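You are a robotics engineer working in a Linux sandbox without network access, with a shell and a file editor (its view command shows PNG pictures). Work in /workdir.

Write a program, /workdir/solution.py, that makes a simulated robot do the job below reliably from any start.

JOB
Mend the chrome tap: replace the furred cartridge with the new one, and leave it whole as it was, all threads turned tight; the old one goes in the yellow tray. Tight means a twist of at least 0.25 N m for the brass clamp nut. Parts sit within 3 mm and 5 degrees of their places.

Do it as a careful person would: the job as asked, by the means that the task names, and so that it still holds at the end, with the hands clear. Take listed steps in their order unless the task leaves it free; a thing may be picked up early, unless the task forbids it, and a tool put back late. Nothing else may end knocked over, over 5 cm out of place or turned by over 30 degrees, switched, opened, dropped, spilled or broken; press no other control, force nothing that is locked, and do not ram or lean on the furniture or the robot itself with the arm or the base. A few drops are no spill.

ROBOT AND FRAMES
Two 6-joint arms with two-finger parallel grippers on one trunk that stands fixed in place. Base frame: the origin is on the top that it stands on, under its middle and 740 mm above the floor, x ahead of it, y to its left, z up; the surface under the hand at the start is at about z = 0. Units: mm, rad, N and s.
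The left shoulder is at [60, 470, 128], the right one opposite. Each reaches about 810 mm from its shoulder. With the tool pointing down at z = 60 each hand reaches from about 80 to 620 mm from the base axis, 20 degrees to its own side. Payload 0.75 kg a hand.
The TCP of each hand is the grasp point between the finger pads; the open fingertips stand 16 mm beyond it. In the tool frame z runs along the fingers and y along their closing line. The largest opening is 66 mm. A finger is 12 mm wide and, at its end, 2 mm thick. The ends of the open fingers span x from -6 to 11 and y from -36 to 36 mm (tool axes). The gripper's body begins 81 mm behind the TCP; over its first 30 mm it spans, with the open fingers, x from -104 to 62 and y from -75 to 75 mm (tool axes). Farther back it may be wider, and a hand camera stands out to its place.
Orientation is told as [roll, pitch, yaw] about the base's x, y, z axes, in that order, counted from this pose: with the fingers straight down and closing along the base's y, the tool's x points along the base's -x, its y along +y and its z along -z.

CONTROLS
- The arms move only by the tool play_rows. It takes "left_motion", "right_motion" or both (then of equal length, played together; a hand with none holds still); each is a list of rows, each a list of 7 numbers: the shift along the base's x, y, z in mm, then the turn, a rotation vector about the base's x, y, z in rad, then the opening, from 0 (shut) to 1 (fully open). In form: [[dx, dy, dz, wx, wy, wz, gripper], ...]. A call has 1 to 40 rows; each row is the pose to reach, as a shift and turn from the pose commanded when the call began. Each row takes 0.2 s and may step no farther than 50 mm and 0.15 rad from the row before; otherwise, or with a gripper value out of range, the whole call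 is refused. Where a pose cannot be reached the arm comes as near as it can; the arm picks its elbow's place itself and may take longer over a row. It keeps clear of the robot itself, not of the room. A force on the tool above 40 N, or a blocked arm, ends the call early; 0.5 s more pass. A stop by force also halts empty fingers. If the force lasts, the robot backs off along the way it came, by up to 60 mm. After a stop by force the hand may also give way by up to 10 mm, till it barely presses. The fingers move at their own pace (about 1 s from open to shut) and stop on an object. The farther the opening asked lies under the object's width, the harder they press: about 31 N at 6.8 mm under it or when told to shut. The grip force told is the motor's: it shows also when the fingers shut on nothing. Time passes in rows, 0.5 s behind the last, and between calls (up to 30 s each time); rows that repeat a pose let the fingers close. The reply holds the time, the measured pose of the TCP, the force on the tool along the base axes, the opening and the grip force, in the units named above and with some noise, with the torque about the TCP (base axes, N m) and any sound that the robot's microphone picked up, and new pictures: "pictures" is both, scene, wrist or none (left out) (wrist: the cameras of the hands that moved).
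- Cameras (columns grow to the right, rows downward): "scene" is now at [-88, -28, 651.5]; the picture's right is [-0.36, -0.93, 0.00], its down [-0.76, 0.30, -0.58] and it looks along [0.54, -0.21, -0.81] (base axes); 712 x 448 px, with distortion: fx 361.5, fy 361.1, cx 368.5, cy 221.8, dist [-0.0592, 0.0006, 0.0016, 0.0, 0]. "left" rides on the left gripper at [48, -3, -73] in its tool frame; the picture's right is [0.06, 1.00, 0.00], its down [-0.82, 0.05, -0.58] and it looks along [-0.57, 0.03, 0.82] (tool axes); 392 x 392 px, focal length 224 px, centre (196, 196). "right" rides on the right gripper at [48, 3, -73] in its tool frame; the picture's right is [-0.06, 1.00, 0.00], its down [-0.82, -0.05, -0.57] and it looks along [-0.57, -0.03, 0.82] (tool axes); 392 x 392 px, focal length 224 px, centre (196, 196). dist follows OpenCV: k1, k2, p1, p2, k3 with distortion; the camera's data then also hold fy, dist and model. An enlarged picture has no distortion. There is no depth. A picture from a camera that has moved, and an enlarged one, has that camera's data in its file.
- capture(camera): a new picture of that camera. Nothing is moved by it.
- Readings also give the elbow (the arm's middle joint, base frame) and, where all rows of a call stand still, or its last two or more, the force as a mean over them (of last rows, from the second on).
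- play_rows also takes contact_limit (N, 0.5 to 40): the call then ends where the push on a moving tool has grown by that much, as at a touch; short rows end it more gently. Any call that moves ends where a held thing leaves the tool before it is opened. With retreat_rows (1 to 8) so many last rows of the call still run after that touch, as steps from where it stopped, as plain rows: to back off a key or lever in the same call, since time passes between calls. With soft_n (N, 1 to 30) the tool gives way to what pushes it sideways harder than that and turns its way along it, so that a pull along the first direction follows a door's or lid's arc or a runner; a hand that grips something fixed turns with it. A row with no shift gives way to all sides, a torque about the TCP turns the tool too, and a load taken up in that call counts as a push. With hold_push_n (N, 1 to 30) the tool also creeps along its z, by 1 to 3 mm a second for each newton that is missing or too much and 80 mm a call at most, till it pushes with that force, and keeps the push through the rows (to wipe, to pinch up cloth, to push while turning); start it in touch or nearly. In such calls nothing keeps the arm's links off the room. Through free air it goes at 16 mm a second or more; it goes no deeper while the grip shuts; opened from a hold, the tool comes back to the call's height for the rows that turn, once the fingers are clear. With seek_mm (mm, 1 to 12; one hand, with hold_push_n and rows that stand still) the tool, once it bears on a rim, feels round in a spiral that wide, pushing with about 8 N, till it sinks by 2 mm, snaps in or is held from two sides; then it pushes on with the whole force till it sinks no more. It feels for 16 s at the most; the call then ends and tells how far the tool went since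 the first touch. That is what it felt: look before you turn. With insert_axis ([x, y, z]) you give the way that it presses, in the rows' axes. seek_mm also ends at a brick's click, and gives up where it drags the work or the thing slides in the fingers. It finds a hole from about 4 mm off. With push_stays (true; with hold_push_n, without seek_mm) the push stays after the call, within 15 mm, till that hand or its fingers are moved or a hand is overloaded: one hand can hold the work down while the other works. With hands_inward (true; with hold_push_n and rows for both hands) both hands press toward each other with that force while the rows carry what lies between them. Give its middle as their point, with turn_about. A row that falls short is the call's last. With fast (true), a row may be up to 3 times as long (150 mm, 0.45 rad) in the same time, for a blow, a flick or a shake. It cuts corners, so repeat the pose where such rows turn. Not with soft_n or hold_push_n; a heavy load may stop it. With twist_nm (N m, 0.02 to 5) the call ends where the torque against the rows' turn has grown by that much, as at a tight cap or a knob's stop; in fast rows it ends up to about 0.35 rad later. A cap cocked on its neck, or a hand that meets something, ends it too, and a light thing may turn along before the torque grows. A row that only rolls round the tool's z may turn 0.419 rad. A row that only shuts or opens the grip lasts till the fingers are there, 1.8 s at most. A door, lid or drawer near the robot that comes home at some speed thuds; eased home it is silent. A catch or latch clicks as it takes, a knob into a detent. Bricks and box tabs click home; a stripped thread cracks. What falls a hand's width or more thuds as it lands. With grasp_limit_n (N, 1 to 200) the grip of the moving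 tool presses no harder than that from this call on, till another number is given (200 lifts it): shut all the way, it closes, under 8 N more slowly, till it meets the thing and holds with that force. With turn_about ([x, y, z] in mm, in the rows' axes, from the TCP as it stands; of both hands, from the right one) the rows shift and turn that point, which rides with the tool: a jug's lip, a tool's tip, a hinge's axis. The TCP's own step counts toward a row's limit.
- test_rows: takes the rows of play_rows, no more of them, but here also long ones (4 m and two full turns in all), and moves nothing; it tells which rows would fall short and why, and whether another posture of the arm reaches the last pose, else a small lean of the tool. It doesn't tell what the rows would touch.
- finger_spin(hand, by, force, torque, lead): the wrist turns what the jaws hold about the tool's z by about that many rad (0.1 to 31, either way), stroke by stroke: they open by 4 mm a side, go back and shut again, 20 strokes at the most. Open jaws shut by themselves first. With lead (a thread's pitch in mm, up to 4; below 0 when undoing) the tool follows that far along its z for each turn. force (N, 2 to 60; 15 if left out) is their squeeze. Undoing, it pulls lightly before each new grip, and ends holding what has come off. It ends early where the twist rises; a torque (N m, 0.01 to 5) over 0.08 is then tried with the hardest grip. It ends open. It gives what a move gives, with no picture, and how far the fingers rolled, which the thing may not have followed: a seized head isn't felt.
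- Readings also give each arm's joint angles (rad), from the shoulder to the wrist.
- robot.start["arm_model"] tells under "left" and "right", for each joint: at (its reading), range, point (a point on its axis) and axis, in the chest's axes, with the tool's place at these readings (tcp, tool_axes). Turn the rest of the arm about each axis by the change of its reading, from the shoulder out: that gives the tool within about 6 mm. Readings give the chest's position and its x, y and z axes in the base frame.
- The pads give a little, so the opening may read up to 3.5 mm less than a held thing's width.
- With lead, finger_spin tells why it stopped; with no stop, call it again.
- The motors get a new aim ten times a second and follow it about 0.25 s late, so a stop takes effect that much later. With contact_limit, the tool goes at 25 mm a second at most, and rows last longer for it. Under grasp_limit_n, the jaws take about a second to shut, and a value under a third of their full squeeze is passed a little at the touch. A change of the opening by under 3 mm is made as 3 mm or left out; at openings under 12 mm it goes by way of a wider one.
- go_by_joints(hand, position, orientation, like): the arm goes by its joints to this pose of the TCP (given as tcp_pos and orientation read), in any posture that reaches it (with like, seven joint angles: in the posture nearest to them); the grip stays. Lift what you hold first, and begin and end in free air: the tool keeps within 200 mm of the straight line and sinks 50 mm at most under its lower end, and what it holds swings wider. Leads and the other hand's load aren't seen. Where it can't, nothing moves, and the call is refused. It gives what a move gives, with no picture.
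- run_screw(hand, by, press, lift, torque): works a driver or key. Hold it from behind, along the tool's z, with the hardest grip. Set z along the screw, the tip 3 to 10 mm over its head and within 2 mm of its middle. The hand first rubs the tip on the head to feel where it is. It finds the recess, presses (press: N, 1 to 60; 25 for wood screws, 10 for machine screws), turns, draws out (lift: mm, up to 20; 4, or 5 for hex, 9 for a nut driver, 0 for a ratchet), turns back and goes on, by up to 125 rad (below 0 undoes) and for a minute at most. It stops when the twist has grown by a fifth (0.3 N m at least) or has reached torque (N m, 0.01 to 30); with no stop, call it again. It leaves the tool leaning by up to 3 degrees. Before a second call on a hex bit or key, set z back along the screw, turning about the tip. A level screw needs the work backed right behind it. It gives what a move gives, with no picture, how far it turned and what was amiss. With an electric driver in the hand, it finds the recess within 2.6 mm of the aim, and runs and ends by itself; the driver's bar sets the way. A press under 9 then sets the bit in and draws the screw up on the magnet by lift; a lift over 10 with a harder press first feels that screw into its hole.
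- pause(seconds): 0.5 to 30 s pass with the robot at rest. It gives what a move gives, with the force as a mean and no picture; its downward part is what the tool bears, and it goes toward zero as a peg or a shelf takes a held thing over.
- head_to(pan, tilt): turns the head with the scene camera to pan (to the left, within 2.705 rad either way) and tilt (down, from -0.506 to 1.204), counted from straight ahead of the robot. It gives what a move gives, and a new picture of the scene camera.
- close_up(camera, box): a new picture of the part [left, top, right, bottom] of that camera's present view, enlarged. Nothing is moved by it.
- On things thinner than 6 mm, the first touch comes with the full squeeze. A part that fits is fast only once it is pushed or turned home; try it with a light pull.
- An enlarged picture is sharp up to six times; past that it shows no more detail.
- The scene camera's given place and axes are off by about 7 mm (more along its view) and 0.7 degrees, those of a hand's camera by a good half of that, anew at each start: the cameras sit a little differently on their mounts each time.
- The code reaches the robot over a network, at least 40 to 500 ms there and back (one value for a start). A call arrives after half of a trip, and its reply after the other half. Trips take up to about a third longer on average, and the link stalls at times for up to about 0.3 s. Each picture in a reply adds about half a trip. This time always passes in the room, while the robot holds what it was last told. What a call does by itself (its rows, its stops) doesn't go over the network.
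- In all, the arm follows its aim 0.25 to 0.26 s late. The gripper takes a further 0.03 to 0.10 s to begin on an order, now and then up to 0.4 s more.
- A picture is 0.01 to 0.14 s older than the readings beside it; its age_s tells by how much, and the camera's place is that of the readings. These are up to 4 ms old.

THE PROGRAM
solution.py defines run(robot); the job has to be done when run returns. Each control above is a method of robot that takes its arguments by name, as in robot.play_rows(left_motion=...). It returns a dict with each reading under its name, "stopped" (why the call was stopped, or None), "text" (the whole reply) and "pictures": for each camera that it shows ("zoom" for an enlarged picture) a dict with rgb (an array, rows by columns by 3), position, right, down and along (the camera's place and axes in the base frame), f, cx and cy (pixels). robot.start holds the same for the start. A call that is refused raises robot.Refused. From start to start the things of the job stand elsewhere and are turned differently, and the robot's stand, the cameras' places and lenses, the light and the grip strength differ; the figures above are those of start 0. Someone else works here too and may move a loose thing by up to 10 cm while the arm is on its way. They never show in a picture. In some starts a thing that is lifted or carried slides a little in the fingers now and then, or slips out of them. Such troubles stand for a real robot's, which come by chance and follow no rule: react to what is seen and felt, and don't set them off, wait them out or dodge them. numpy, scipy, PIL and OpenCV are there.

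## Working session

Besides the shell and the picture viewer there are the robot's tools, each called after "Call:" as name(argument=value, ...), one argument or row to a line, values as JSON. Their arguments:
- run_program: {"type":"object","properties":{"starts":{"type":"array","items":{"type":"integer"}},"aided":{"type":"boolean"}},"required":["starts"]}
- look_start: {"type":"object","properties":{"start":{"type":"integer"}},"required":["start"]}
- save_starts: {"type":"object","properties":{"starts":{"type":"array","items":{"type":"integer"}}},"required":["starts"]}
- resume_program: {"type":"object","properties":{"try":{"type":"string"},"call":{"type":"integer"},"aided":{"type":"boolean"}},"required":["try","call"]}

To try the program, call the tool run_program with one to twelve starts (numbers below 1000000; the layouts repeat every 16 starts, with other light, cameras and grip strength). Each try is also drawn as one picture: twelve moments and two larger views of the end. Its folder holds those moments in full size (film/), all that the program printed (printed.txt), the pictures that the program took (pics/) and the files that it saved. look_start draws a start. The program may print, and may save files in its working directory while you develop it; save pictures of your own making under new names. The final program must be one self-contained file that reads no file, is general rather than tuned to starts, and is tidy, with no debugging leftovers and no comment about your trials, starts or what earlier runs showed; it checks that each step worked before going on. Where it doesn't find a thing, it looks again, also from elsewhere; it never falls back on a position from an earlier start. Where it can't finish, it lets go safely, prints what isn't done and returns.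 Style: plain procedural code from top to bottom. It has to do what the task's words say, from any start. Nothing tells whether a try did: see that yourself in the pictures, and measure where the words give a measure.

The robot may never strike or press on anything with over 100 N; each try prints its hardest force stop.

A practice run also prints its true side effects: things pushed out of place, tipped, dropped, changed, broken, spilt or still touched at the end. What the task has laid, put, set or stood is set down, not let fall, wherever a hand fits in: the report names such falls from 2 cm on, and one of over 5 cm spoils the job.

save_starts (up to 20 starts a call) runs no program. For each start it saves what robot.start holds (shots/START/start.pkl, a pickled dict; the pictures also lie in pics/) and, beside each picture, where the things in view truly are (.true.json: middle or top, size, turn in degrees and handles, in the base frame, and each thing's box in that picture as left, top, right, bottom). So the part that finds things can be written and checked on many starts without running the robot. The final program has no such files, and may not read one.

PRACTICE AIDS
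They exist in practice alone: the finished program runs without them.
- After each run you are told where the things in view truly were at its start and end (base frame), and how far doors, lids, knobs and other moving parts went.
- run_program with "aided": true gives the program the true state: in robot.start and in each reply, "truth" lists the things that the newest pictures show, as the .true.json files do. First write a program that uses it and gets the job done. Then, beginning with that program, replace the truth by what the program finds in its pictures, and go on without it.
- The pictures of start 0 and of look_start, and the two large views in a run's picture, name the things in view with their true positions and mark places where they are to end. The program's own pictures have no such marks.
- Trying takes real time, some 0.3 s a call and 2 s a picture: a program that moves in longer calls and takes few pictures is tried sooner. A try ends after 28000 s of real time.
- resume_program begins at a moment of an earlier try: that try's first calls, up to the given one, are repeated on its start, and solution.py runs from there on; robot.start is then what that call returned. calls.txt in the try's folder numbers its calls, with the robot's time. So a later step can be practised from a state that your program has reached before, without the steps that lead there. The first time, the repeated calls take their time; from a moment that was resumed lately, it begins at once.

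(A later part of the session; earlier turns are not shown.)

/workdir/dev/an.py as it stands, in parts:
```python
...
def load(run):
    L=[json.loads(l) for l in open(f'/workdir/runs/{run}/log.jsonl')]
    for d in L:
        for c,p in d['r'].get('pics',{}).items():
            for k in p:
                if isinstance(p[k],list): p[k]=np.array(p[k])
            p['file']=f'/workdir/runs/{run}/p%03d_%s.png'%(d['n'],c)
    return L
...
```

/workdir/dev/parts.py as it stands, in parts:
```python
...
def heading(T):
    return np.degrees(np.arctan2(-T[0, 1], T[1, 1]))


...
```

Call:
run_program(
  starts=[100,101,102,103,104,105,106,107,108,109,110,111],
  aided=true,
)

```text
start 100: the program ran to its end; ended at 753 s after 583 calls; force stops 0; side effects: none; picture: runs/035_start100/film.png
truly, at the start (base frame, mm): new cartridge middle [456.0, -102.0, 49.0], turned -109.0 degrees; chrome shroud middle [390.0, 40.0, 120.0], turned -90.0 degrees; chrome tap lever middle [357.0, 40.0, 152.0], turned -90.0 degrees; yellow tray top [250.0, -175.0, 13.0], turned -90.0 degrees; yellow tray middle [250.0, -175.0, 24.0], turned -90.0 degrees; mixer tap body middle [344.0, 40.0, 62.0], turned -90.0 degrees; plumbing job board middle [350.0, 40.0, 14.0], turned -90.0 degrees; tap leaflet middle [620.0, 40.0, 133.0], turned -90.0 degrees
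truly, at the end (base frame, mm): chrome shroud middle [389.0, 41.0, 120.0], turned -83.0 degrees; chrome tap lever middle [356.0, 41.0, 152.0], turned -89.0 degrees; furred cartridge middle [253.0, -183.0, 26.0], turned 21.0 degrees; yellow tray top [250.0, -175.0, 13.0], turned -90.0 degrees; yellow tray middle [250.0, -175.0, 24.0], turned -90.0 degrees; mixer tap body middle [343.0, 41.0, 62.0], turned -90.0 degrees; plumbing job board middle [350.0, 40.0, 14.0], turned -90.0 degrees; tap leaflet middle [620.0, 40.0, 133.0], turned -90.0 degrees
The tap has its new cartridge and is whole again; the old one is in the tray.

start 101: the program ran to its end; ended at 978 s after 734 calls; force stops 0; side effects: none; picture: runs/035_start101/film.png
truly, at the start (base frame, mm): new cartridge middle [370.0, -169.0, 49.0], turned -136.0 degrees; chrome shroud middle [290.0, -10.0, 120.0], turned -90.0 degrees; chrome tap lever middle [257.0, -10.0, 152.0], turned -90.0 degrees; yellow tray top [150.0, -225.0, 13.0], turned -90.0 degrees; yellow tray middle [150.0, -225.0, 24.0], turned -90.0 degrees; mixer tap body middle [244.0, -10.0, 62.0], turned -90.0 degrees; plumbing job board middle [250.0, -10.0, 14.0], turned -90.0 degrees; tap leaflet middle [520.0, -10.0, 133.0], turned -90.0 degrees
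truly, at the end (base frame, mm): chrome shroud middle [289.0, -8.0, 120.0], turned -91.0 degrees; chrome tap lever middle [256.0, -8.0, 152.0], turned -92.0 degrees; furred cartridge middle [154.0, -229.0, 26.0], turned 19.0 degrees; yellow tray top [150.0, -225.0, 13.0], turned -90.0 degrees; yellow tray middle [150.0, -225.0, 24.0], turned -90.0 degrees; mixer tap body middle [243.0, -8.0, 62.0], turned -90.0 degrees; plumbing job board middle [250.0, -10.0, 14.0], turned -90.0 degrees; tap leaflet middle [520.0, -10.0, 133.0], turned -90.0 degrees
The tap has its new cartridge and is whole again; the old one is in the tray.

start 102: the program ran to its end; ended at 759 s after 582 calls; force stops 0; side effects: none; picture: runs/035_start102/film.png
truly, at the start (base frame, mm): new cartridge middle [453.0, -109.0, 49.0], turned -140.0 degrees; chrome shroud middle [390.0, 40.0, 120.0], turned -90.0 degrees; chrome tap lever middle [357.0, 40.0, 152.0], turned -90.0 degrees; yellow tray top [250.0, -175.0, 13.0], turned -90.0 degrees; mixer tap body middle [344.0, 40.0, 62.0], turned -90.0 degrees; plumbing job board middle [350.0, 40.0, 14.0], turned -90.0 degrees; yellow tray middle [250.0, -175.0, 24.0], turned -90.0 degrees; tap leaflet middle [620.0, 40.0, 133.0], turned -90.0 degrees
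truly, at the end (base frame, mm): new cartridge middle [389.0, 41.0, 118.0], turned -91.0 degrees; chrome shroud middle [389.0, 41.0, 120.0], turned -90.0 degrees; chrome tap lever middle [356.0, 42.0, 152.0], turned -90.0 degrees; furred cartridge middle [254.0, -182.0, 26.0], turned 18.0 degrees; yellow tray top [250.0, -175.0, 13.0], turned -90.0 degrees; yellow tray middle [250.0, -175.0, 24.0], turned -90.0 degrees; mixer tap body middle [342.0, 42.0, 62.0], turned -90.0 degrees; plumbing job board middle [350.0, 40.0, 14.0], turned -90.0 degrees; tap leaflet middle [620.0, 40.0, 133.0], turned -90.0 degrees
The tap has its new cartridge and is whole again; the old one is in the tray.

start 103: the program ran to its end; ended at 751 s after 613 calls; force stops 0; side effects: none; picture: runs/035_start103/film.png
truly, at the start (base frame, mm): new cartridge middle [358.0, -104.0, 49.0], turned -118.0 degrees; chrome shroud middle [390.0, 40.0, 120.0], turned -90.0 degrees; chrome tap lever middle [357.0, 40.0, 152.0], turned -90.0 degrees; yellow tray top [250.0, -175.0, 13.0], turned -90.0 degrees; mixer tap body middle [344.0, 40.0, 62.0], turned -90.0 degrees; plumbing job board middle [350.0, 40.0, 14.0], turned -90.0 degrees; yellow tray middle [250.0, -175.0, 24.0], turned -90.0 degrees; tap leaflet middle [620.0, 40.0, 133.0], turned -90.0 degrees
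truly, at the end (base frame, mm): new cartridge middle [389.0, 41.0, 118.0], turned -91.0 degrees; chrome shroud middle [389.0, 41.0, 120.0], turned -83.0 degrees; chrome tap lever middle [356.0, 42.0, 152.0], turned -91.0 degrees; furred cartridge middle [253.0, -181.0, 25.0], turned 19.0 degrees; yellow tray top [250.0, -175.0, 13.0], turned -90.0 degrees; yellow tray middle [250.0, -175.0, 24.0], turned -90.0 degrees; mixer tap body middle [343.0, 41.0, 62.0], turned -90.0 degrees; plumbing job board middle [350.0, 40.0, 14.0], turned -90.0 degrees; tap leaflet middle [620.0, 40.0, 133.0], turned -90.0 degrees
The tap has its new cartridge and is whole again; the old one is in the tray.

start 104: the program ran to its end; ended at 954 s after 611 calls; force stops 0; side effects: none; picture: runs/035_start104/film.png
truly, at the start (base frame, mm): new cartridge middle [364.0, -189.0, 49.0], turned -81.0 degrees; chrome shroud middle [390.0, 40.0, 120.0], turned -90.0 degrees; chrome tap lever middle [357.0, 40.0, 152.0], turned -90.0 degrees; yellow tray top [250.0, -175.0, 13.0], turned -90.0 degrees; yellow tray middle [250.0, -175.0, 24.0], turned -90.0 degrees; mixer tap body middle [344.0, 40.0, 62.0], turned -90.0 degrees; plumbing job board middle [350.0, 40.0, 14.0], turned -90.0 degrees; tap leaflet middle [625.0, 46.0, 133.0], turned -90.0 degrees
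truly, at the end (base frame, mm): chrome shroud middle [391.0, 41.0, 120.0], turned -90.0 degrees; chrome tap lever middle [358.0, 41.0, 152.0], turned -90.0 degrees; furred cartridge middle [262.0, -181.0, 25.0], turned 20.0 degrees; yellow tray top [250.0, -175.0, 13.0], turned -90.0 degrees; yellow tray middle [250.0, -175.0, 24.0], turned -90.0 degrees; mixer tap body middle [345.0, 40.0, 62.0], turned -90.0 degrees; plumbing job board middle [350.0, 40.0, 14.0], turned -90.0 degrees; tap leaflet middle [625.0, 46.0, 133.0], turned -90.0 degrees
The tap has its new cartridge and is whole again; the old one is in the tray.

start 105: the program ran to its end; ended at 918 s after 636 calls; force stops 0; side effects: none; picture: runs/035_start105/film.png
truly, at the start (base frame, mm): new cartridge middle [377.0, -180.0, 49.0], turned -136.0 degrees; chrome shroud middle [390.0, 40.0, 120.0], turned -90.0 degrees; chrome tap lever middle [357.0, 40.0, 152.0], turned -90.0 degrees; yellow tray top [250.0, -175.0, 13.0], turned -90.0 degrees; yellow tray middle [250.0, -175.0, 24.0], turned -90.0 degrees; green work shorts middle [111.0, 795.0, 33.0], its own corners (two of the hem, then the upper outer ends) [[59.0, 803.0, 1.0], [64.0, 686.0, 1.0], [172.0, 672.0, 3.0], [199.0, 821.0, 3.0]], the middle of its top edge [128.0, 716.0, 1.0], 18% lying open; mixer tap body middle [344.0, 40.0, 62.0], turned -90.0 degrees; plumbing job board middle [350.0, 40.0, 14.0], turned -90.0 degrees
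truly, at the end (base frame, mm): chrome shroud middle [389.0, 42.0, 120.0], turned -90.0 degrees; chrome tap lever middle [356.0, 42.0, 152.0], turned -91.0 degrees; furred cartridge middle [261.0, -185.0, 26.0], turned 17.0 degrees; yellow tray top [250.0, -175.0, 13.0], turned -90.0 degrees; yellow tray middle [250.0, -175.0, 24.0], turned -90.0 degrees; mixer tap body middle [342.0, 42.0, 62.0], turned -90.0 degrees; plumbing job board middle [350.0, 40.0, 14.0], turned -90.0 degrees; tap leaflet middle [620.0, 40.0, 133.0], turned -90.0 degrees
The tap has its new cartridge and is whole again; the old one is in the tray.

start 106: the program ran to its end; ended at 777 s after 649 calls; force stops 0; side effects: none; picture: runs/035_start106/film.png
truly, at the start (base frame, mm): new cartridge middle [364.0, -102.0, 49.0], turned 15.0 degrees; chrome shroud middle [390.0, 40.0, 120.0], turned -90.0 degrees; chrome tap lever middle [357.0, 40.0, 152.0], turned -90.0 degrees; yellow tray top [250.0, -175.0, 13.0], turned -90.0 degrees; mixer tap body middle [344.0, 40.0, 62.0], turned -90.0 degrees; yellow tray middle [250.0, -175.0, 24.0], turned -90.0 degrees; plumbing job board middle [350.0, 40.0, 14.0], turned -90.0 degrees; tap leaflet middle [620.0, 40.0, 133.0], turned -90.0 degrees
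truly, at the end (base frame, mm): new cartridge middle [390.0, 41.0, 118.0], turned 90.0 degrees; chrome shroud middle [390.0, 41.0, 120.0], turned -90.0 degrees; chrome tap lever middle [357.0, 41.0, 152.0], turned -91.0 degrees; furred cartridge middle [252.0, -178.0, 26.0], turned 21.0 degrees; yellow tray top [250.0, -175.0, 13.0], turned -90.0 degrees; yellow tray middle [250.0, -175.0, 24.0], turned -90.0 degrees; mixer tap body middle [343.0, 41.0, 62.0], turned -90.0 degrees; plumbing job board middle [350.0, 40.0, 14.0], turned -90.0 degrees; tap leaflet middle [620.0, 40.0, 133.0], turned -90.0 degrees
The tap has its new cartridge and is whole again; the old one is in the tray.

start 107: the program ran to its end; ended at 789 s after 555 calls; force stops 0; side effects: none; picture: runs/035_start107/film.png
truly, at the start (base frame, mm): new cartridge middle [486.0, -128.0, 49.0], turned -165.0 degrees; chrome shroud middle [390.0, 40.0, 120.0], turned -90.0 degrees; chrome tap lever middle [357.0, 40.0, 152.0], turned -90.0 degrees; yellow tray top [250.0, -175.0, 13.0], turned -90.0 degrees; yellow tray middle [250.0, -175.0, 24.0], turned -90.0 degrees; mixer tap body middle [344.0, 40.0, 62.0], turned -90.0 degrees; plumbing job board middle [350.0, 40.0, 14.0], turned -90.0 degrees; tap leaflet middle [620.0, 40.0, 133.0], turned -90.0 degrees
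truly, at the end (base frame, mm): new cartridge middle [391.0, 41.0, 118.0], turned -89.0 degrees; brass clamp nut middle [390.0, 41.0, 119.0], turned -97.0 degrees; chrome shroud middle [392.0, 275.0, 28.0], turned -89.0 degrees; chrome tap lever middle [259.0, 276.0, 22.0], turned -89.0 degrees; furred cartridge middle [256.0, -187.0, 26.0], turned 14.0 degrees; yellow tray top [250.0, -175.0, 13.0], turned -90.0 degrees; yellow tray middle [250.0, -175.0, 24.0], turned -90.0 degrees; mixer tap body middle [344.0, 41.0, 62.0], turned -90.0 degrees; plumbing job board middle [350.0, 40.0, 14.0], turned -90.0 degrees; tap leaflet middle [620.0, 40.0, 133.0], turned -90.0 degrees
Stopped: the fingers do not get hold of the shroud. Not done: put the shroud back; put the lever back.

start 108: the program ran to its end; ended at 684 s after 605 calls; force stops 0; side effects: none; picture: runs/035_start108/film.png
truly, at the start (base frame, mm): new cartridge middle [358.0, -132.0, 49.0], turned -4.0 degrees; chrome shroud middle [290.0, 40.0, 120.0], turned -90.0 degrees; chrome tap lever middle [257.0, 40.0, 152.0], turned -90.0 degrees; yellow tray top [150.0, -175.0, 13.0], turned -90.0 degrees; mixer tap body middle [244.0, 40.0, 62.0], turned -90.0 degrees; plumbing job board middle [250.0, 40.0, 14.0], turned -90.0 degrees; yellow tray middle [150.0, -175.0, 24.0], turned -90.0 degrees; tap leaflet middle [524.0, 37.0, 133.0], turned -91.0 degrees
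truly, at the end (base frame, mm): new cartridge middle [289.0, 41.0, 118.0], turned 90.0 degrees; chrome shroud middle [289.0, 41.0, 120.0], turned -90.0 degrees; chrome tap lever middle [256.0, 42.0, 152.0], turned -91.0 degrees; furred cartridge middle [168.0, -180.0, 25.0], turned 21.0 degrees; yellow tray top [150.0, -175.0, 13.0], turned -90.0 degrees; yellow tray middle [150.0, -175.0, 24.0], turned -90.0 degrees; mixer tap body middle [243.0, 41.0, 62.0], turned -90.0 degrees; plumbing job board middle [250.0, 40.0, 14.0], turned -90.0 degrees
The tap has its new cartridge and is whole again; the old one is in the tray.

start 109: the program ran to its end; ended at 738 s after 589 calls; force stops 0; side effects: none; picture: runs/035_start109/film.png
truly, at the start (base frame, mm): new cartridge middle [477.0, -98.0, 49.0], turned -63.0 degrees; chrome shroud middle [390.0, 40.0, 120.0], turned -90.0 degrees; chrome tap lever middle [357.0, 40.0, 152.0], turned -90.0 degrees; yellow tray top [250.0, -175.0, 13.0], turned -90.0 degrees; yellow tray middle [250.0, -175.0, 24.0], turned -90.0 degrees; mixer tap body middle [344.0, 40.0, 62.0], turned -90.0 degrees; plumbing job board middle [350.0, 40.0, 14.0], turned -90.0 degrees; tap leaflet middle [621.0, 49.0, 133.0], turned -90.0 degrees
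truly, at the end (base frame, mm): chrome shroud middle [389.0, 42.0, 120.0], turned -90.0 degrees; chrome tap lever middle [356.0, 42.0, 152.0], turned -91.0 degrees; furred cartridge middle [255.0, -183.0, 26.0], turned 18.0 degrees; yellow tray top [250.0, -175.0, 13.0], turned -90.0 degrees; yellow tray middle [250.0, -175.0, 24.0], turned -90.0 degrees; mixer tap body middle [342.0, 42.0, 62.0], turned -90.0 degrees; plumbing job board middle [350.0, 40.0, 14.0], turned -90.0 degrees; tap leaflet middle [621.0, 49.0, 133.0], turned -90.0 degrees
The tap has its new cartridge and is whole again; the old one is in the tray.

start 110: the program ran to its end; ended at 779 s after 666 calls; force stops 0; side effects: none; picture: runs/035_start110/film.png
truly, at the start (base frame, mm): new cartridge middle [390.0, -106.0, 49.0], turned -72.0 degrees; chrome shroud middle [390.0, 40.0, 120.0], turned -90.0 degrees; chrome tap lever middle [357.0, 40.0, 152.0], turned -90.0 degrees; yellow tray top [250.0, -175.0, 13.0], turned -90.0 degrees; yellow tray middle [250.0, -175.0, 24.0], turned -90.0 degrees; mixer tap body middle [344.0, 40.0, 62.0], turned -90.0 degrees; green work shorts middle [111.0, 795.0, 33.0], its own corners (two of the hem, then the upper outer ends) [[59.0, 803.0, 1.0], [64.0, 686.0, 1.0], [172.0, 672.0, 3.0], [199.0, 821.0, 3.0]], the middle of its top edge [128.0, 716.0, 1.0], 18% lying open; plumbing job board middle [350.0, 40.0, 14.0], turned -90.0 degrees; tap leaflet middle [620.0, 40.0, 133.0], turned -90.0 degrees
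truly, at the end (base frame, mm): chrome shroud middle [389.0, 42.0, 120.0], turned -89.0 degrees; chrome tap lever middle [356.0, 42.0, 152.0], turned -90.0 degrees; furred cartridge middle [248.0, -187.0, 26.0], turned 20.0 degrees; yellow tray top [250.0, -175.0, 13.0], turned -90.0 degrees; yellow tray middle [250.0, -175.0, 24.0], turned -90.0 degrees; mixer tap body middle [342.0, 42.0, 62.0], turned -90.0 degrees; plumbing job board middle [350.0, 40.0, 14.0], turned -90.0 degrees; tap leaflet middle [620.0, 40.0, 133.0], turned -90.0 degrees
The tap has its new cartridge and is whole again; the old one is in the tray.

start 111: the program ran to its end; ended at 742 s after 614 calls; force stops 0; side effects: none; picture: runs/035_start111/film.png
truly, at the start (base frame, mm): new cartridge middle [367.0, -124.0, 49.0], turned -20.0 degrees; chrome shroud middle [390.0, 40.0, 120.0], turned -90.0 degrees; chrome tap lever middle [357.0, 40.0, 152.0], turned -90.0 degrees; yellow tray top [250.0, -175.0, 13.0], turned -90.0 degrees; yellow tray middle [250.0, -175.0, 24.0], turned -90.0 degrees; mixer tap body middle [344.0, 40.0, 62.0], turned -90.0 degrees; plumbing job board middle [350.0, 40.0, 14.0], turned -90.0 degrees; tap leaflet middle [623.0, 23.0, 133.0], turned -90.0 degrees
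truly, at the end (base frame, mm): new cartridge middle [390.0, 41.0, 118.0], turned -91.0 degrees; chrome shroud middle [389.0, 41.0, 120.0], turned -80.0 degrees; chrome tap lever middle [356.0, 42.0, 152.0], turned -91.0 degrees; furred cartridge middle [253.0, -178.0, 26.0], turned 20.0 degrees; yellow tray top [250.0, -175.0, 13.0], turned -90.0 degrees; yellow tray middle [250.0, -175.0, 24.0], turned -90.0 degrees; mixer tap body middle [343.0, 41.0, 62.0], turned -90.0 degrees; plumbing job board middle [350.0, 40.0, 14.0], turned -90.0 degrees
The tap has its new cartridge and is whole again; the old one is in the tray.
```

```bash
cd /workdir; grep -n "refit shroud" -A40 runs/035_start107/dev.txt | cut -d- -f2- | cut -c1-150 | head -45; for s in 100 101 102 103 104 105 106 108 109 110 111; do echo "-- $s"; grep -E "SLIPPED|TROUBLE|left hand|right hand|creep False" runs/035_start$s/dev.txt | grep -v "torque grew" | cut -c1-130; done
```

```text
168:511 == refit shroud
511 == find left shroud
515   fit shroud (30, 30, 0) [  1.2 235.2  47. ] lean [ 0. -0.] yaw -0 seen 0.99 | T  [392, 275, 28] y-89 t0
515   tint 0.77
515   yaw -35
518   fit shroud (10, 10, 0) [  1.2 235.4  47. ] lean [ 0. -0.] yaw -0 seen 0.63 | T  [392, 275, 28] y-89 t0
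518 == find left shroud
522   fit shroud (30, 30, 0) [  1.1 235.5  47. ] lean [ 0. -0.] yaw -0 seen 0.91 | T  [392, 275, 28] y-89 t0
522   tint 0.77
522   yaw -35
525   fit shroud (10, 10, 0) [  1.  235.4  47. ] lean [ 0. -0.] yaw -0 seen 0.55 | T  [392, 275, 28] y-89 t0
525 == find left shroud
529   fit shroud (30, 30, 0) [  0.9 235.4  47. ] lean [ 0. -0.] yaw -0 seen 0.97 | T  [392, 275, 28] y-89 t0
529   tint 0.76
529   yaw -35
532   fit shroud (10, 10, 0) [  1.  235.4  47. ] lean [ 0. -0.] yaw -0 seen 0.60 | T  [392, 275, 28] y-89 t0
532 == find left shroud
536   fit shroud (30, 30, 0) [  1.  235.4  47. ] lean [ 0. -0.] yaw -0 seen 0.93 | T  [392, 275, 28] y-89 t0
536   tint 0.78
536   yaw -35
539   fit shroud (10, 10, 0) [  0.8 235.4  47. ] lean [ 0. -0.] yaw -0 seen 0.64 | T  [392, 275, 28] y-89 t0
539 == find left shroud
543   fit shroud (30, 30, 0) [  0.9 235.5  47. ] lean [ 0. -0.] yaw 0 seen 0.98 | T  [392, 275, 28] y-89 t0
543   tint 0.77
543   yaw -35
546   fit shroud (10, 10, 0) [  0.7 235.2  47. ] lean [ 0. -0.] yaw -0 seen 0.64 | T  [392, 275, 28] y-89 t0
546 !! TROUBLE the fingers do not get hold of the shroud
546 == clear_hands
-- 100
-- 101
297   creep False 14 calls, miss [-0.9 -1.3 -7. ] Fz 8.9
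325   creep False 19 calls, miss [-0.2 -0.9 -6.9] Fz 10.2
353   creep False 19 calls, miss [ -0.6  -0.8 -10.1] Fz 11.0
660 !! stopped in row 5 (left hand): the held thing left the tool; the commanded pose is now the measured one
660 !! SLIPPED the lever slipped out of the fingers
-- 102
-- 103
103   creep False 3 calls, miss [-0.  -0.1 31.9] Fz -14.8
227   creep False 6 calls, miss [-0.3  0.1 -1.2] Fz 18.8
-- 104
306   creep False 8 calls, miss [ 0.4  0.3 -8.1] Fz 8.3
-- 105
96   creep False 2 calls, miss [ 2.  -0.2 31.1] Fz -19.9
213   creep False 6 calls, miss [ 0.1 -0.3 -1.3] Fz 18.7
227 !! SLIPPED the fingers missed the old cartridge
312   creep False 14 calls, miss [-0.7 -0.5 -7.2] Fz 2.2
333   creep False 14 calls, miss [ 0.5  0.2 -7.7] Fz 0.4
-- 106
193   creep False 7 calls, miss [-0.2 -0.1 -1.5] Fz 24.2
224   creep False 5 calls, miss [-0.7 -1.1 -1.9] Fz 18.8
333 !! left hand out of reach, approached as far as the arm can: row 2 (row 2: joint 3 at its end (1 is at the should
558 !! stopped in row 5 (left hand): the held thing left the tool; the commanded pose is now the measured one
558 !! SLIPPED the lever slipped out of the fingers
614   creep False 12 calls, miss [ 0.4  0.6 -5.3] Fz 11.0
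-- 108
-- 109
-- 110
308   creep False 9 calls, miss [ 0.1  0.1 -7.3] Fz 8.1
325   creep False 9 calls, miss [-0.4  0.5 -7.6] Fz 8.7
343   creep False 11 calls, miss [ 0.7 -0.4 -8.1] Fz 9.9
-- 111
340 !! left hand out of reach, approached as far as the arm can: row 15 (row 15: the arm is stretched; short by 3.0 m
```

```bash
cd /workdir; for s in 100 103 111; do echo "-- $s"; grep -E "fit shroud|grip shroud" runs/035_start$s/dev.txt | cut -c1-140; done
```

```text
-- 100
90   fit shroud (3, 3, 0.0) [  0.9  -0.1 139. ] lean [0. 0.] yaw -0 seen 0.82 | T  [391, 41, 120] y-90 t0
99 grip shroud p [  2.8  -2.1 123.4] o [  0.1   0.5 -35.2] F [1.3, 0.1, -0.3] Tz -0.02 w 48.5 q6 0.28
110   fit shroud (10, 2, 10) [  1.9  -1.  205.8] lean [-0.8  1. ] yaw -35 seen 0.88 | T  [392, 40, 186] y-86 t1
116   fit shroud (10, 2, 10) [ -2.5 237.1  67.2] lean [0.  0.3] yaw -35 seen 0.94 | T  [386, 278, 48] y-86 t0
469 == refit shroud
473   fit shroud (30, 30, 0) [  1.  233.9  47. ] lean [ 0. -0.] yaw 0 seen 0.99 | T  [390, 275, 28] y-85 t0
476   fit shroud (10, 10, 0) [  0.8 233.7  47. ] lean [-0.  0.] yaw -0 seen 0.97 | T  [390, 275, 28] y-85 t0
480 grip shroud p [  4.3 230.9  32. ] o [ -0.3  -0.3 -34.9] F [1.9, -0.6, 3.6] Tz -0.02 w 47.7 q6 -0.11
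483   fit shroud (10, 2, 10) [  0.7 233.8  96.1] lean [-0.1  0.1] yaw -35 seen 0.94 | T  [389, 275, 77] y-84 t0
487   fit shroud (10, 2, 10) [-28.6  38.3 238.1] lean [ 0.3 -1.1] yaw -35 seen 0.85 | T  [360, 80, 219] y-84 t1
491   fit shroud (10, 2, 10) [  2.2  -0.9 180. ] lean [ 0.5 -0.3] yaw -35 seen 0.90 | T  [390, 41, 161] y-84 t1
512   fit shroud (10, 2, 10) [  1.3  -0.3 140. ] lean [-0.   0.8] yaw -35 seen 0.80 | T  [390, 41, 121] y-83 t1
519   fit shroud (3, 3, 8.4) [  1.   -0.4 139.9] lean [ 0. -0.] yaw 0 seen 0.77 | T  [389, 41, 121] y-84 t0
530   fit shroud (3, 3, 8.4) [  1.   -0.2 138.9] lean [ 0. -0.] yaw 0 seen 0.69 | T  [389, 41, 120] y-83 t0
-- 103
90   fit shroud (3, 3, 0.0) [  0.6  -0.8 139. ] lean [-0. -0.] yaw 0 seen 0.77 | T  [390, 41, 120] y-90 t0
100 grip shroud p [  4.2  -3.5 125.3] o [  0.    0.1 -35.1] F [-10.2, 13.7, 0.2] Tz 0.03 w 48.6 q6 0.32
112   fit shroud (10, 2, 10) [ -2.3   2.1 215.5] lean [-1.9  2. ] yaw -35 seen 0.88 | T  [388, 43, 195] y-89 t3
118   fit shroud (10, 2, 10) [ -0.9 237.   67.3] lean [-0.3  0.2] yaw -36 seen 0.98 | T  [390, 277, 49] y-90 t0
497 == refit shroud
501   fit shroud (30, 30, 0) [  1.3 232.8  47. ] lean [ 0. -0.] yaw 0 seen 0.98 | T  [392, 274, 28] y-89 t0
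504   fit shroud (10, 10, 0) [  1.1 232.8  47. ] lean [ 0. -0.] yaw 0 seen 0.91 | T  [392, 274, 28] y-89 t0
508 grip shroud p [  3.8 231.   30. ] o [ -0.1   0.4 -34.7] F [1.4, -2.2, 7.3] Tz -0.03 w 48.6 q6 -0.07
511   fit shroud (10, 2, 10) [  1.8 233.1  99. ] lean [-0.   0.4] yaw -35 seen 0.95 | T  [392, 274, 80] y-89 t0
515   fit shroud (10, 2, 10) [-28.1  36.3 235.3] lean [ 0.3 -0.6] yaw -35 seen 0.93 | T  [361, 78, 215] y-89 t1
519   fit shroud (10, 2, 10) [  3.4  -2.  186.7] lean [-0.6  0.5] yaw -35 seen 0.92 | T  [392, 40, 166] y-85 t1
545   fit shroud (10, 2, 10) [  0.6  -1.2 140.8] lean [ 0.  -0.1] yaw -35 seen 0.86 | T  [389, 41, 121] y-84 t0
552   fit shroud (3, 3, 8.4) [  0.1  -0.8 140.8] lean [ 0. -0.] yaw 0 seen 0.69 | T  [389, 42, 121] y-82 t0
562   fit shroud (3, 3, 8.4) [  0.6  -0.9 139.4] lean [ 0. -0.] yaw -0 seen 0.85 | T  [389, 41, 120] y-83 t0
-- 111
94   fit shroud (3, 3, 0.0) [  0.8  -0.1 139. ] lean [ 0. -0.] yaw -0 seen 0.70 | T  [390, 41, 120] y-90 t0
99 grip shroud p [  2.9  -2.4 123.7] o [ -0.   -0.1 -35.1] F [1.6, -2.8, -1.5] Tz 0.01 w 48.7 q6 0.38
111   fit shroud (10, 2, 10) [ -1.2  -0.3 201.5] lean [-0.2  0.8] yaw -35 seen 0.99 | T  [389, 40, 182] y-90 t1
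114   fit shroud (10, 2, 10) [  0.3   0.5 211.2] lean [-1.5  1.2] yaw -35 seen 0.91 | T  [390, 41, 192] y-90 t2
120   fit shroud (10, 2, 10) [ -1.5 235.9  68.2] lean [0.1 0.4] yaw -35 seen 0.95 | T  [386, 276, 50] y-84 t1
501 == refit shroud
505   fit shroud (30, 30, 0) [  0.1 233.9  47. ] lean [ 0. -0.] yaw 0 seen 0.96 | T  [388, 275, 28] y-84 t0
508   fit shroud (10, 10, 0) [  0.1 233.9  47. ] lean [ 0. -0.] yaw 0 seen 0.93 | T  [388, 275, 28] y-84 t0
512 grip shroud p [  2.4 231.2  30.2] o [ -0.    0.6 -35. ] F [1.8, -0.8, 6.3] Tz 0.0 w 47.8 q6 -0.01
515   fit shroud (10, 2, 10) [ -1.5 233.5  98. ] lean [-0.2  0.2] yaw -35 seen 0.94 | T  [387, 275, 79] y-83 t0
519   fit shroud (10, 2, 10) [-28.6  38.7 238.6] lean [ 0.3 -0.6] yaw -35 seen 0.89 | T  [360, 80, 219] y-83 t0
523   fit shroud (10, 2, 10) [  0.3  -0.3 185.7] lean [0. 0.] yaw -35 seen 0.93 | T  [389, 41, 166] y-82 t0
539   fit shroud (10, 2, 10) [  1.   -0.2 140.1] lean [-0.2  1.1] yaw -35 seen 0.83 | T  [389, 41, 121] y-81 t1
546   fit shroud (3, 3, 8.4) [  0.9  -0.4 139.8] lean [ 0. -0.] yaw 0 seen 0.74 | T  [389, 41, 121] y-80 t0
558   fit shroud (3, 3, 8.4) [  1.1  -0.2 138.5] lean [-0. -0.] yaw 0 seen 0.71 | T  [389, 41, 120] y-80 t0
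```

```bash
cd /workdir; awk '$1>=645 && $1<=700' runs/035_start101/dev.txt | cut -c1-160; echo; awk '$1>=545 && $1<=640' runs/035_start106/dev.txt | cut -c1-160
```

```text
645 == refit lever
645 == find left lever
649   fit lever (30, 30, 0) [-97.3 235.1  35. ] lean [ 0. -0.] yaw 0 seen 0.81 | T  [159, 225, 22] y-89 t0
649   fit lever (2, 2, 0) [-97.3 235.1  35. ] lean [ 0. -0.] yaw -179 seen 0.82 | T  [159, 225, 22] y-89 t0
649   tint 0.78
649   yaw -34
652   fit lever (10, 10, 0) [-97.4 235.4  35. ] lean [ 0. -0.] yaw 0 seen 0.80 | T  [159, 225, 22] y-89 t0
652   fit lever (2, 2, 0) [-97.4 235.4  35. ] lean [ 0. -0.] yaw 2 seen 0.81 | T  [159, 225, 22] y-89 t0
652   tint 0.77
656 grip lever p [-94.5 233.4  28.5] o [  0.1   0.2 -34.8] F [-1.0, 1.3, 3.7] Tz 0.02 w 47.0 q6 0.47
659   fit lever (10, 2, 10) [-97.8 235.1  85.5] lean [ 0.5 -0.7] yaw 2 seen 0.88 | T  [158, 224, 72] y-89 t0
659   held [ 3.9  0.2 -6.1] yaw 2.0
659 == put_on lever
660 !! stopped in row 5 (left hand): the held thing left the tool; the commanded pose is now the measured one
660 !! SLIPPED the lever slipped out of the fingers
664 == strip lever
668   fit lever (3, 3, 8.4) [ -2.7   2.3 173.7] lean [-0.  0.] yaw 6 seen 0.41 | T  [189, 166, 22] y-67 t0
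671   fit lever (3, 3, 8.4) [ -2.7   3.7 163.6] lean [-0.  0.] yaw -6 seen 0.56 | T  [189, 166, 22] y-67 t0
674   fit lever (3, 3, 8.4) [ -1.1  -1.1 180. ] lean [ 0. -0.] yaw -10 seen 0.43 | T  [189, 166, 22] y-67 t0
675 == find left lever
679   fit lever (30, 30, 0) [-67.3 176.3  35. ] lean [-0.  0.] yaw 0 seen 0.36 | T  [189, 166, 22] y-67 t0
679   fit lever (2, 2, 0) [-66.2 176.7  35. ] lean [-0.  0.] yaw 13 seen 0.41 | T  [189, 166, 22] y-67 t0
682   spots lever [[-70.0, 186.0], [190.0, 308.0], [74.0, -2.0], [36.0, 66.0]]
686   fit lever (30, 30, 0) [-71.7 188.8  35. ] lean [-0. -0.] yaw 0 seen 0.59 | T  [189, 166, 22] y-67 t0
686   fit lever (2, 2, 0) [-69.9 187.9  35. ] lean [ 0. -0.] yaw 24 seen 0.84 | T  [189, 166, 22] y-67 t0
686   tint 0.79
686   yaw -11
690   fit lever (10, 10, 0) [-72.5 188.1  35. ] lean [-0. -0.] yaw -0 seen 0.56 | T  [189, 166, 22] y-67 t0
690   fit lever (2, 2, 0) [-70.1 188.   35. ] lean [ 0. -0.] yaw 24 seen 0.80 | T  [189, 166, 22] y-67 t0
690   tint 0.75
694 grip lever p [-66.1 187.1  27.7] o [  0.1   0.2 -11.7] F [1.7, -1.2, 7.9] Tz -0.11 w 47.0 q6 0.85
697   fit lever (10, 2, 10) [-70.6 190.2  85.5] lean [ 1.5 -0.9] yaw 24 seen 0.89 | T  [188, 168, 73] y-67 t0
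697   held [ 4.3  0.1 -6.9] yaw 24.1
697 == put_on lever

547   fit lever (30, 30, 0) [-96.  235.2  35. ] lean [ 0. -0.] yaw 0 seen 0.87 | T  [260, 273, 22] y-88 t0
547   fit lever (2, 2, 0) [-96.  235.1  35. ] lean [ 0. -0.] yaw -178 seen 0.88 | T  [260, 273, 22] y-88 t0
547   tint 0.74
547   yaw -33
550   fit lever (10, 10, 0) [-96.2 235.3  35. ] lean [ 0. -0.] yaw 0 seen 0.88 | T  [260, 273, 22] y-88 t0
550   fit lever (2, 2, 0) [-96.2 235.3  35. ] lean [ 0. -0.] yaw -177 seen 0.88 | T  [260, 273, 22] y-88 t0
550   tint 0.76
554 grip lever p [-93.5 233.7  28.6] o [ -0.2   0.1 -33.2] F [0.8, -1.1, 6.8] Tz 0.02 w 47.0 q6 0.08
557   fit lever (10, 2, 10) [-95.7 234.9  86.6] lean [ 0.4 -0.7] yaw 3 seen 0.89 | T  [260, 273, 73] y-88 t0
557   held [ 3.7  0.  -6.9] yaw 2.9
557 == put_on lever
558 !! stopped in row 5 (left hand): the held thing left the tool; the commanded pose is now the measured one
558 !! SLIPPED the lever slipped out of the fingers
562 == strip lever
566   fit lever (3, 3, 8.4) [  4.3  -2.8 176.8] lean [0. 0.] yaw 1 seen 0.47 | T  [291, 219, 22] y-74 t0
569   fit lever (3, 3, 8.4) [ -3.1   2.3 160.6] lean [ 0. -0.] yaw 1 seen 0.54 | T  [291, 219, 22] y-74 t0
572   fit lever (3, 3, 8.4) [ -3.6   0.4 169.7] lean [-0. -0.] yaw 14 seen 0.50 | T  [291, 219, 22] y-74 t0
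573 == find left lever
577   fit lever (30, 30, 0) [-44.7 181.2  35. ] lean [-0.  0.] yaw 0 seen 0.48 | T  [291, 219, 22] y-74 t0
577   fit lever (2, 2, 0) [-43.6 179.7  35. ] lean [-0.  0.] yaw 161 seen 0.51 | T  [291, 219, 22] y-74 t0
580   spots lever [[-72.0, 186.0], [32.0, 66.0], [-60.0, -66.0], [32.0, -66.0]]
584   fit lever (30, 30, 0) [-66.3 188.1  35. ] lean [ 0. -0.] yaw 0 seen 0.77 | T  [291, 219, 22] y-74 t0
584   fit lever (2, 2, 0) [-66.3 188.1  35. ] lean [ 0. -0.] yaw 16 seen 0.92 | T  [291, 219, 22] y-74 t0
584   tint 0.75
584   yaw -19
587   fit lever (10, 10, 0) [-66.4 188.2  35. ] lean [ 0. -0.] yaw 0 seen 0.71 | T  [291, 219, 22] y-74 t0
587   fit lever (2, 2, 0) [-66.4 188.2  35. ] lean [ 0. -0.] yaw 16 seen 0.88 | T  [291, 219, 22] y-74 t0
587   tint 0.70
591 grip lever p [-63.2 187.5  28.5] o [ -0.2   0.1 -19.5] F [3.5, -2.6, 8.5] Tz -0.05 w 47.0 q6 0.36
594   fit lever (10, 2, 10) [-67.6 189.7  86.7] lean [ 0.8 -0.4] yaw 17 seen 0.92 | T  [290, 220, 73] y-74 t0
594   held [ 3.6  0.1 -6.8] yaw 16.8
594 == put_on lever
598   fit lever (10, 2, 10) [-28.3  35.1 224.6] lean [ 0.3 -0.1] yaw -0 seen 0.93 | T  [328, 77, 210] y-91 t0
598   held [ 3.5  0.  -6.8] yaw -0.1
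602   fit lever (10, 2, 10) [  2.   -2.7 193.1] lean [ 0.4 -0.4] yaw 0 seen 0.92 | T  [358, 40, 179] y-91 t0
602   held [ 3.6  0.1 -6.9] yaw 0.1
614   creep False 12 calls, miss [ 0.4  0.6 -5.3] Fz 11.0
616   fit lever (10, 2, 10) [ -0.2  -1.1 178.8] lean [-0.5  0.5] yaw -0 seen 0.93 | T  [356, 42, 164] y-91 t2
616   held [ 3.6  0.1 -7. ] yaw -0.0
621   fit lever (10, 2, 10) [  2.2   0.5 201.7] lean [-0.6  0.6] yaw -0 seen 0.93 | T  [358, 42, 187] y-91 t1
621   held [ 3.6  0.1 -6.9] yaw -0.0
628   creep True 7 calls, miss [ 0.6  0.7 -0.6] Fz 5.2
629 push 8  p [  3.2  -2.6 161.3] o [ -0.3  -1.2 -36.3] F [9.5, -13.4, 11.8] Tz 0.0 w 47.0 q6 0.24
631   fit lever (10, 2, 10) [  0.8  -1.1 167.1] lean [0.6 1.5] yaw -1 seen 0.87 | T  [357, 41, 153] y-91 t1
631   held [ 3.3  0.  -6.6] yaw -0.5
637   fit lever (3, 3, 8.4) [  0.6  -0.8 167.4] lean [-0.  0.] yaw 0 seen 0.88 | T  [357, 41, 153] y-91 t0
637 == press_home lever
639 !! heard: snap
639 push 24  p [  3.   -2.2 183.6] o [ -1.3  -3.8 -34.6] F [4.7, -5.8, 31.4] Tz 0.07 w 30.0 q6 0.27
```

```bash
cd /workdir/dev; cat > t45.py <<'EOF'
from lab import *
import sys,glob
names=dict(lever='lever',shroud='shroud',nut='nut',ring='ring',new='new cartr',old='furred')
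for run in sorted(glob.glob('/workdir/runs/%s_start*'%sys.argv[1])):
    run=run.split('/')[-1];L=load(run);last={};out=[]
    for d in L:
        r=d['r']
        if not d['x'] or 'left_gripper_width' not in r: continue
        for h in('left','right'):
            if r[h+'_gripper_width']>52: last.pop(h,None)
        t=r.get('truth')
        if not(t and r.get('pics')): continue
        for h in('left','right'):
            if r[h+'_gripper_width']>52 or d['kw'].get('camera')!=h: continue
            T=np.array(d['x'][h])
            if T[2,3]<40: continue
            best=None
            for x in t:
                if 'centre' not in x or not any(k in x['name'] for k in names.values()): continue
                if 'ax' not in last: last['ax']=None
                c=np.array(x['centre'],float)
                best=best or []
                best.append((x['name'][-9:],c,x['yaw'],x['tilt']))
            if not best: continue
            if h in last:
                n0,T0,b0=last[h]
                for nm,c,y,tl in best:
                    for nm0,c0,y0,tl0 in b0:
                        if nm==nm0 and np.linalg.norm(c-c0)>6 and np.linalg.norm(T[:3,3]-T0[:3,3])>6:
                            dy=(y-y0-(heading(T)-heading(T0))+180)%360-180
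                            dz=(c[2]-c0[2])-(T[2,3]-T0[2,3])
                            if (abs(dy)>2.5 or abs(dz)>2.5) and 'cartr' not in nm and 'tridge' not in nm: out.append('%d-%d %s dyaw %.0f dz %.1f'%(n0,d['n'],nm,dy,dz))
            last[h]=(d['n'],T,best)
    print(run,out)
EOF
python3 t45.py 035
```

```text
035_start100 []
035_start101 []
035_start102 []
035_start103 []
035_start104 []
035_start105 []
035_start106 []
035_start107 []
035_start108 []
035_start109 []
035_start110 []
035_start111 []
```

```bash
cd /workdir; for s in 101 110 105; do echo "-- $s"; awk '/== remove_old/{f=1} /== turn_home/{f=0} f' runs/035_start$s/dev.txt | grep -vE "held|tint|spots|tray" | sed 's/fur \[25.*//; s/fur \[15.*//; s/fur \[26.*//; s/fur \[24.*//' | cut -c1-165; done
```

```text
-- 101
217 == remove_old
223   fit stem (4, 4, 4) [  1.   -1.2 144.2] lean [0. 0.] yaw -0 seen 0.91 | T new [370, -169, 49] y-136 t0 fur [289, -9, 118] y-91 t0
228 grip cartridge p [  2.5   1.3 139.2] o [  0.  -34.5  64.6] F [-3.0, -3.7, 0.5] Tz 0.0 w 16.3 q6 0.05
239   creep True 11 calls, miss [ 0.9  0.2 -2.4] Fz -6.7
242   fit cartridge (10, 2, 10) [  1.5   0.3 193.3] lean [-0.6 -1. ] yaw 65 seen 0.92 | T new [370, -169, 49] y-136 t0 fur [290, -8, 168] y-91 t1
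247   fit cartridge (10, 2, 10) [-144.9 -198.4  125.4] lean [-17.9  48.6] yaw 111 seen 0.90 | T new [370, -169, 49] y-136 t0 fur [149, -227, 113] y-21 t65
252 push 4  p [-139.5 -205.6   44.3] o [  0.3  32.3 109.8] F [-0.2, 2.7, 9.2] Tz -0.07 w 16.3 q6 -0.29
257 == fit_new
257 == find right cartridge
262   fit cartridge (30, 30, 0) [  82.  -161.2   74.5] lean [-0.  0.] yaw 0 seen 0.93 | T new [370, -169, 49] y-136 t0 
262   yaw 45
265   fit cartridge (10, 10, 0) [  82.1 -161.1   74.5] lean [-0.  0.] yaw 0 seen 0.93 | T new [370, -169, 49] y-136 t0 
273 grip cartridge p [  85.7 -158.7   75.5] o [ -0.  -28.   45.2] F [1.0, 0.9, 0.4] Tz 0.01 w 16.6 q6 0.04
276   fit cartridge (10, 2, 10) [  85.1 -158.5  130.4] lean [-0.5 -0.7] yaw 45 seen 0.90 | T new [373, -166, 105] y-135 t1 
276 == put_in
280   fit cartridge (10, 2, 10) [ -4.2  -1.5 192.6] lean [-0.5 -0.1] yaw 65 seen 0.92 | T new [285, -9, 166] y-116 t0 
283   fit cartridge (10, 2, 10) [  1.9  -0.3 193.8] lean [ 0.3 -0.2] yaw 65 seen 0.90 | T new [290, -7, 168] y-115 t1 
297   creep False 14 calls, miss [-0.9 -1.3 -7. ] Fz 8.9
299   fit cartridge (10, 2, 10) [  1.3   1.2 175.5] lean [0.3 0.9] yaw 65 seen 0.91 | T new [290, -6, 149] y-116 t2 
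306   fit cartridge (10, 2, 10) [ -0.    0.7 196.5] lean [-0.2 -1.2] yaw 64 seen 0.90 | T new [289, -6, 170] y-116 t1 
325   creep False 19 calls, miss [-0.2 -0.9 -6.9] Fz 10.2
327   fit cartridge (10, 2, 10) [  1.3   1.1 175.2] lean [0.4 1. ] yaw 65 seen 0.92 | T new [290, -6, 149] y-116 t2 
334   fit cartridge (10, 2, 10) [  3.5   0.2 197.2] lean [-0.7 -1.1] yaw 64 seen 0.91 | T new [292, -6, 171] y-116 t1 
353   creep False 19 calls, miss [ -0.6  -0.8 -10.1] Fz 11.0
355   fit cartridge (10, 2, 10) [  2.1   1.7 178.4] lean [0.4 0.2] yaw 65 seen 0.93 | T new [290, -6, 152] y-116 t1 
361   fit cartridge (10, 2, 10) [  1.6   1.2 194. ] lean [ 0.2 -0. ] yaw 65 seen 0.90 | T new [290, -6, 167] y-116 t1 
380   creep True 19 calls, miss [-0.1  0.6  0. ] Fz 4.8
381 push 8  p [  2.7   3.1 148.7] o [  0.2 -31.   64.7] F [2.1, -0.5, 13.4] Tz 0.16 w 16.6 q6 0.04
383   fit cartridge (10, 2, 10) [  0.3  -0.8 148.4] lean [ 0.4 -0.9] yaw 65 seen 0.78 | T new [289, -8, 122] y-116 t1 
-- 110
236 == remove_old
242   fit stem (4, 4, 4) [ -1.2   0.4 144.5] lean [-0.  0.] yaw 0 seen 0.90 | T new [390, -106, 49] y-72 t0 fur [389, 41, 118] y-90 t0
247 grip cartridge p [  1.2   2.5 141.3] o [  0.3 -35.1  57.5] F [-1.4, -1.7, 3.8] Tz -0.04 w 16.3 q6 -0.01
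259   creep True 12 calls, miss [-1.  -0.3 -1.6] Fz -5.6
262   fit cartridge (10, 2, 10) [  1.   -0.5 197.5] lean [ 0.  -1.6] yaw 58 seen 0.93 | T new [390, -106, 49] y-72 t0 fur [391, 41, 170] y-90 t1
267   fit cartridge (10, 2, 10) [-152.4 -204.   127.6] lean [-17.6  48.4] yaw 110 seen 0.92 | T new [390, -106, 49] y-72 t0 
272 push 4  p [-150.3 -209.    44.6] o [ -0.3  31.5 108.4] F [-0.2, 2.8, 7.6] Tz -0.18 w 16.3 q6 -0.54
277 == fit_new
277 == find right cartridge
282   fit cartridge (30, 30, 0) [   1.5 -148.6   74.5] lean [-0.  0.] yaw 0 seen 0.95 | T new [390, -106, 49] y-72 t0 
282   yaw 48
285   fit cartridge (10, 10, 0) [   1.6 -148.6   74.5] lean [0. 0.] yaw -0 seen 0.93 | T new [390, -106, 49] y-72 t0 
289 grip cartridge p [   5.3 -146.7   71.5] o [  0.1 -27.8  48. ] F [1.8, 3.0, 6.0] Tz 0.02 w 16.7 q6 0.01
292   fit cartridge (10, 2, 10) [   2.4 -150.7  123.5] lean [0.3 0.7] yaw 48 seen 0.93 | T new [391, -108, 97] y-73 t1 
292 == put_in
296   fit cartridge (10, 2, 10) [  0.9  -1.4 192.9] lean [0.6 0.5] yaw 57 seen 0.93 | T new [389, 41, 166] y-63 t1 
299   fit cartridge (10, 2, 10) [  0.9   0.6 194.4] lean [0.1 0.4] yaw 57 seen 0.93 | T new [389, 43, 167] y-63 t1 
308   creep False 9 calls, miss [ 0.1  0.1 -7.3] Fz 8.1
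310   fit cartridge (10, 2, 10) [  0.9   0.  175.8] lean [ 0.1 -0.1] yaw 57 seen 0.93 | T new [389, 42, 149] y-63 t0 
316   fit cartridge (10, 2, 10) [  1.2  -2.2 193.4] lean [-0.5  0.1] yaw 57 seen 0.96 | T new [390, 40, 166] y-64 t1 
325   creep False 9 calls, miss [-0.4  0.5 -7.6] Fz 8.7
327   fit cartridge (10, 2, 10) [  1.4  -0.1 175.9] lean [0.3 0.3] yaw 57 seen 0.93 | T new [390, 42, 148] y-64 t1 
332   fit cartridge (10, 2, 10) [  1.1  -0.6 194.3] lean [-0.2 -0.1] yaw 58 seen 0.96 | T new [390, 42, 167] y-63 t1 
343   creep False 11 calls, miss [ 0.7 -0.4 -8.1] Fz 9.9
345   fit cartridge (10, 2, 10) [  1.    1.  176.2] lean [0.1 0.2] yaw 57 seen 0.91 | T new [390, 43, 149] y-64 t1 
350   fit cartridge (10, 2, 10) [ -0.1   0.7 192.2] lean [0.3 0.2] yaw 57 seen 0.94 | T new [388, 43, 165] y-64 t1 
366   creep True 16 calls, miss [-0.1 -0.1 -0.8] Fz 3.1
367 push 8  p [  1.7   1.7 145.7] o [  0.2 -30.2  57.3] F [1.6, 1.7, 13.3] Tz 0.02 w 16.3 q6 0.01
369   fit cartridge (10, 2, 10) [  0.4  -0.7 148. ] lean [0.7 0. ] yaw 57 seen 0.78 | T new [389, 42, 122] y-64 t0 
-- 105
216 == remove_old
222   fit stem (4, 4, 4) [ -1.1  -1.7 146.5] lean [ 0. -0.] yaw -2 seen 0.93 | T new [377, -180, 49] y-136 t0 fur [389, 41, 118] y-90 t0
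227 grip cartridge p [  1.2   3.2 139.8] o [ -0.  -35.1  56.3] F [-5.0, -4.9, 1.4] Tz -0.04 w 20.0 q6 0.03
227 !! SLIPPED the fingers missed the old cartridge
240   fit stem (4, 4, 4) [ -1.6  -1.  146.2] lean [0. 0.] yaw 0 seen 0.90 | T new [377, -180, 49] y-136 t0 fur [388, 41, 118] y-90 t0
245 grip cartridge p [  1.5   3.9 141.8] o [  0.3 -35.3  55.6] F [-1.1, -3.3, 3.5] Tz 0.0 w 15.9 q6 0.05
257   creep True 12 calls, miss [-0.  -0.3  0.5] Fz -4.4
261   fit cartridge (10, 2, 10) [ -3.7  -0.5 198.9] lean [-1.3 -1.1] yaw 56 seen 0.89 | T new [377, -180, 49] y-136 t0 fur [387, 42, 171] y-86 t1
266   fit cartridge (10, 2, 10) [-149.9 -201.6  128. ] lean [-17.4  48.8] yaw 110 seen 0.92 | T new [377, -180, 49] y-136 t0 
271 push 4  p [-142.8 -207.4   40.6] o [  0.5  31.9 107. ] F [0.4, 2.3, 5.7] Tz -0.13 w 15.8 q6 -0.55
276 == fit_new
276 == find right cartridge
281   fit cartridge (30, 30, 0) [ -11.2 -224.5   74.5] lean [0. 0.] yaw 0 seen 0.93 | T new [377, -180, 49] y-136 t0 
281   yaw 41
284   fit cartridge (10, 10, 0) [ -11.7 -224.6   74.5] lean [0. 0.] yaw 0 seen 0.91 | T new [377, -180, 49] y-136 t0 
288 grip cartridge p [  -9.7 -222.6   71.2] o [  0.3 -27.7  40.5] F [-2.0, -0.1, 4.2] Tz 0.02 w 16.4 q6 0.09
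291   fit cartridge (10, 2, 10) [ -13.2 -226.2  124.9] lean [0.  0.2] yaw 41 seen 0.94 | T new [376, -181, 98] y-136 t0 
291 == put_in
295   fit cartridge (10, 2, 10) [  1.    2.  193.1] lean [0.4 0.8] yaw 56 seen 0.92 | T new [390, 44, 166] y-121 t1 
298   fit cartridge (10, 2, 10) [  0.1   1.8 181.8] lean [0.8 0.6] yaw 56 seen 0.93 | T new [388, 44, 155] y-121 t1 
312   creep False 14 calls, miss [-0.7 -0.5 -7.2] Fz 2.2
314   fit cartridge (10, 2, 10) [  0.9  -0.1 175.4] lean [0.7 0.5] yaw 56 seen 0.94 | T new [389, 43, 148] y-123 t2 
319   fit cartridge (10, 2, 10) [  1.4   1.2 187. ] lean [0.8 1.1] yaw 55 seen 0.93 | T new [390, 44, 160] y-124 t2 
333   creep False 14 calls, miss [ 0.5  0.2 -7.7] Fz 0.4
335   fit cartridge (10, 2, 10) [ -0.   -0.2 175.5] lean [-0.1 -0.2] yaw 56 seen 0.94 | T new [389, 43, 149] y-123 t0 
340   fit cartridge (10, 2, 10) [  1.8   0.3 199.4] lean [0.4 0.1] yaw 56 seen 0.88 | T new [390, 43, 172] y-123 t0 
355   creep True 15 calls, miss [ 0.  -0.2  0.1] Fz 4.5
356 push 8  p [  3.7   3.4 148.5] o [ -0.4 -30.3  56.1] F [-2.8, -4.3, 8.4] Tz 0.05 w 16.4 q6 0.04
358   fit cartridge (10, 2, 10) [  1.6   0.8 152.4] lean [1.2 1.2] yaw 56 seen 0.78 | T new [390, 43, 126] y-123 t3 
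```

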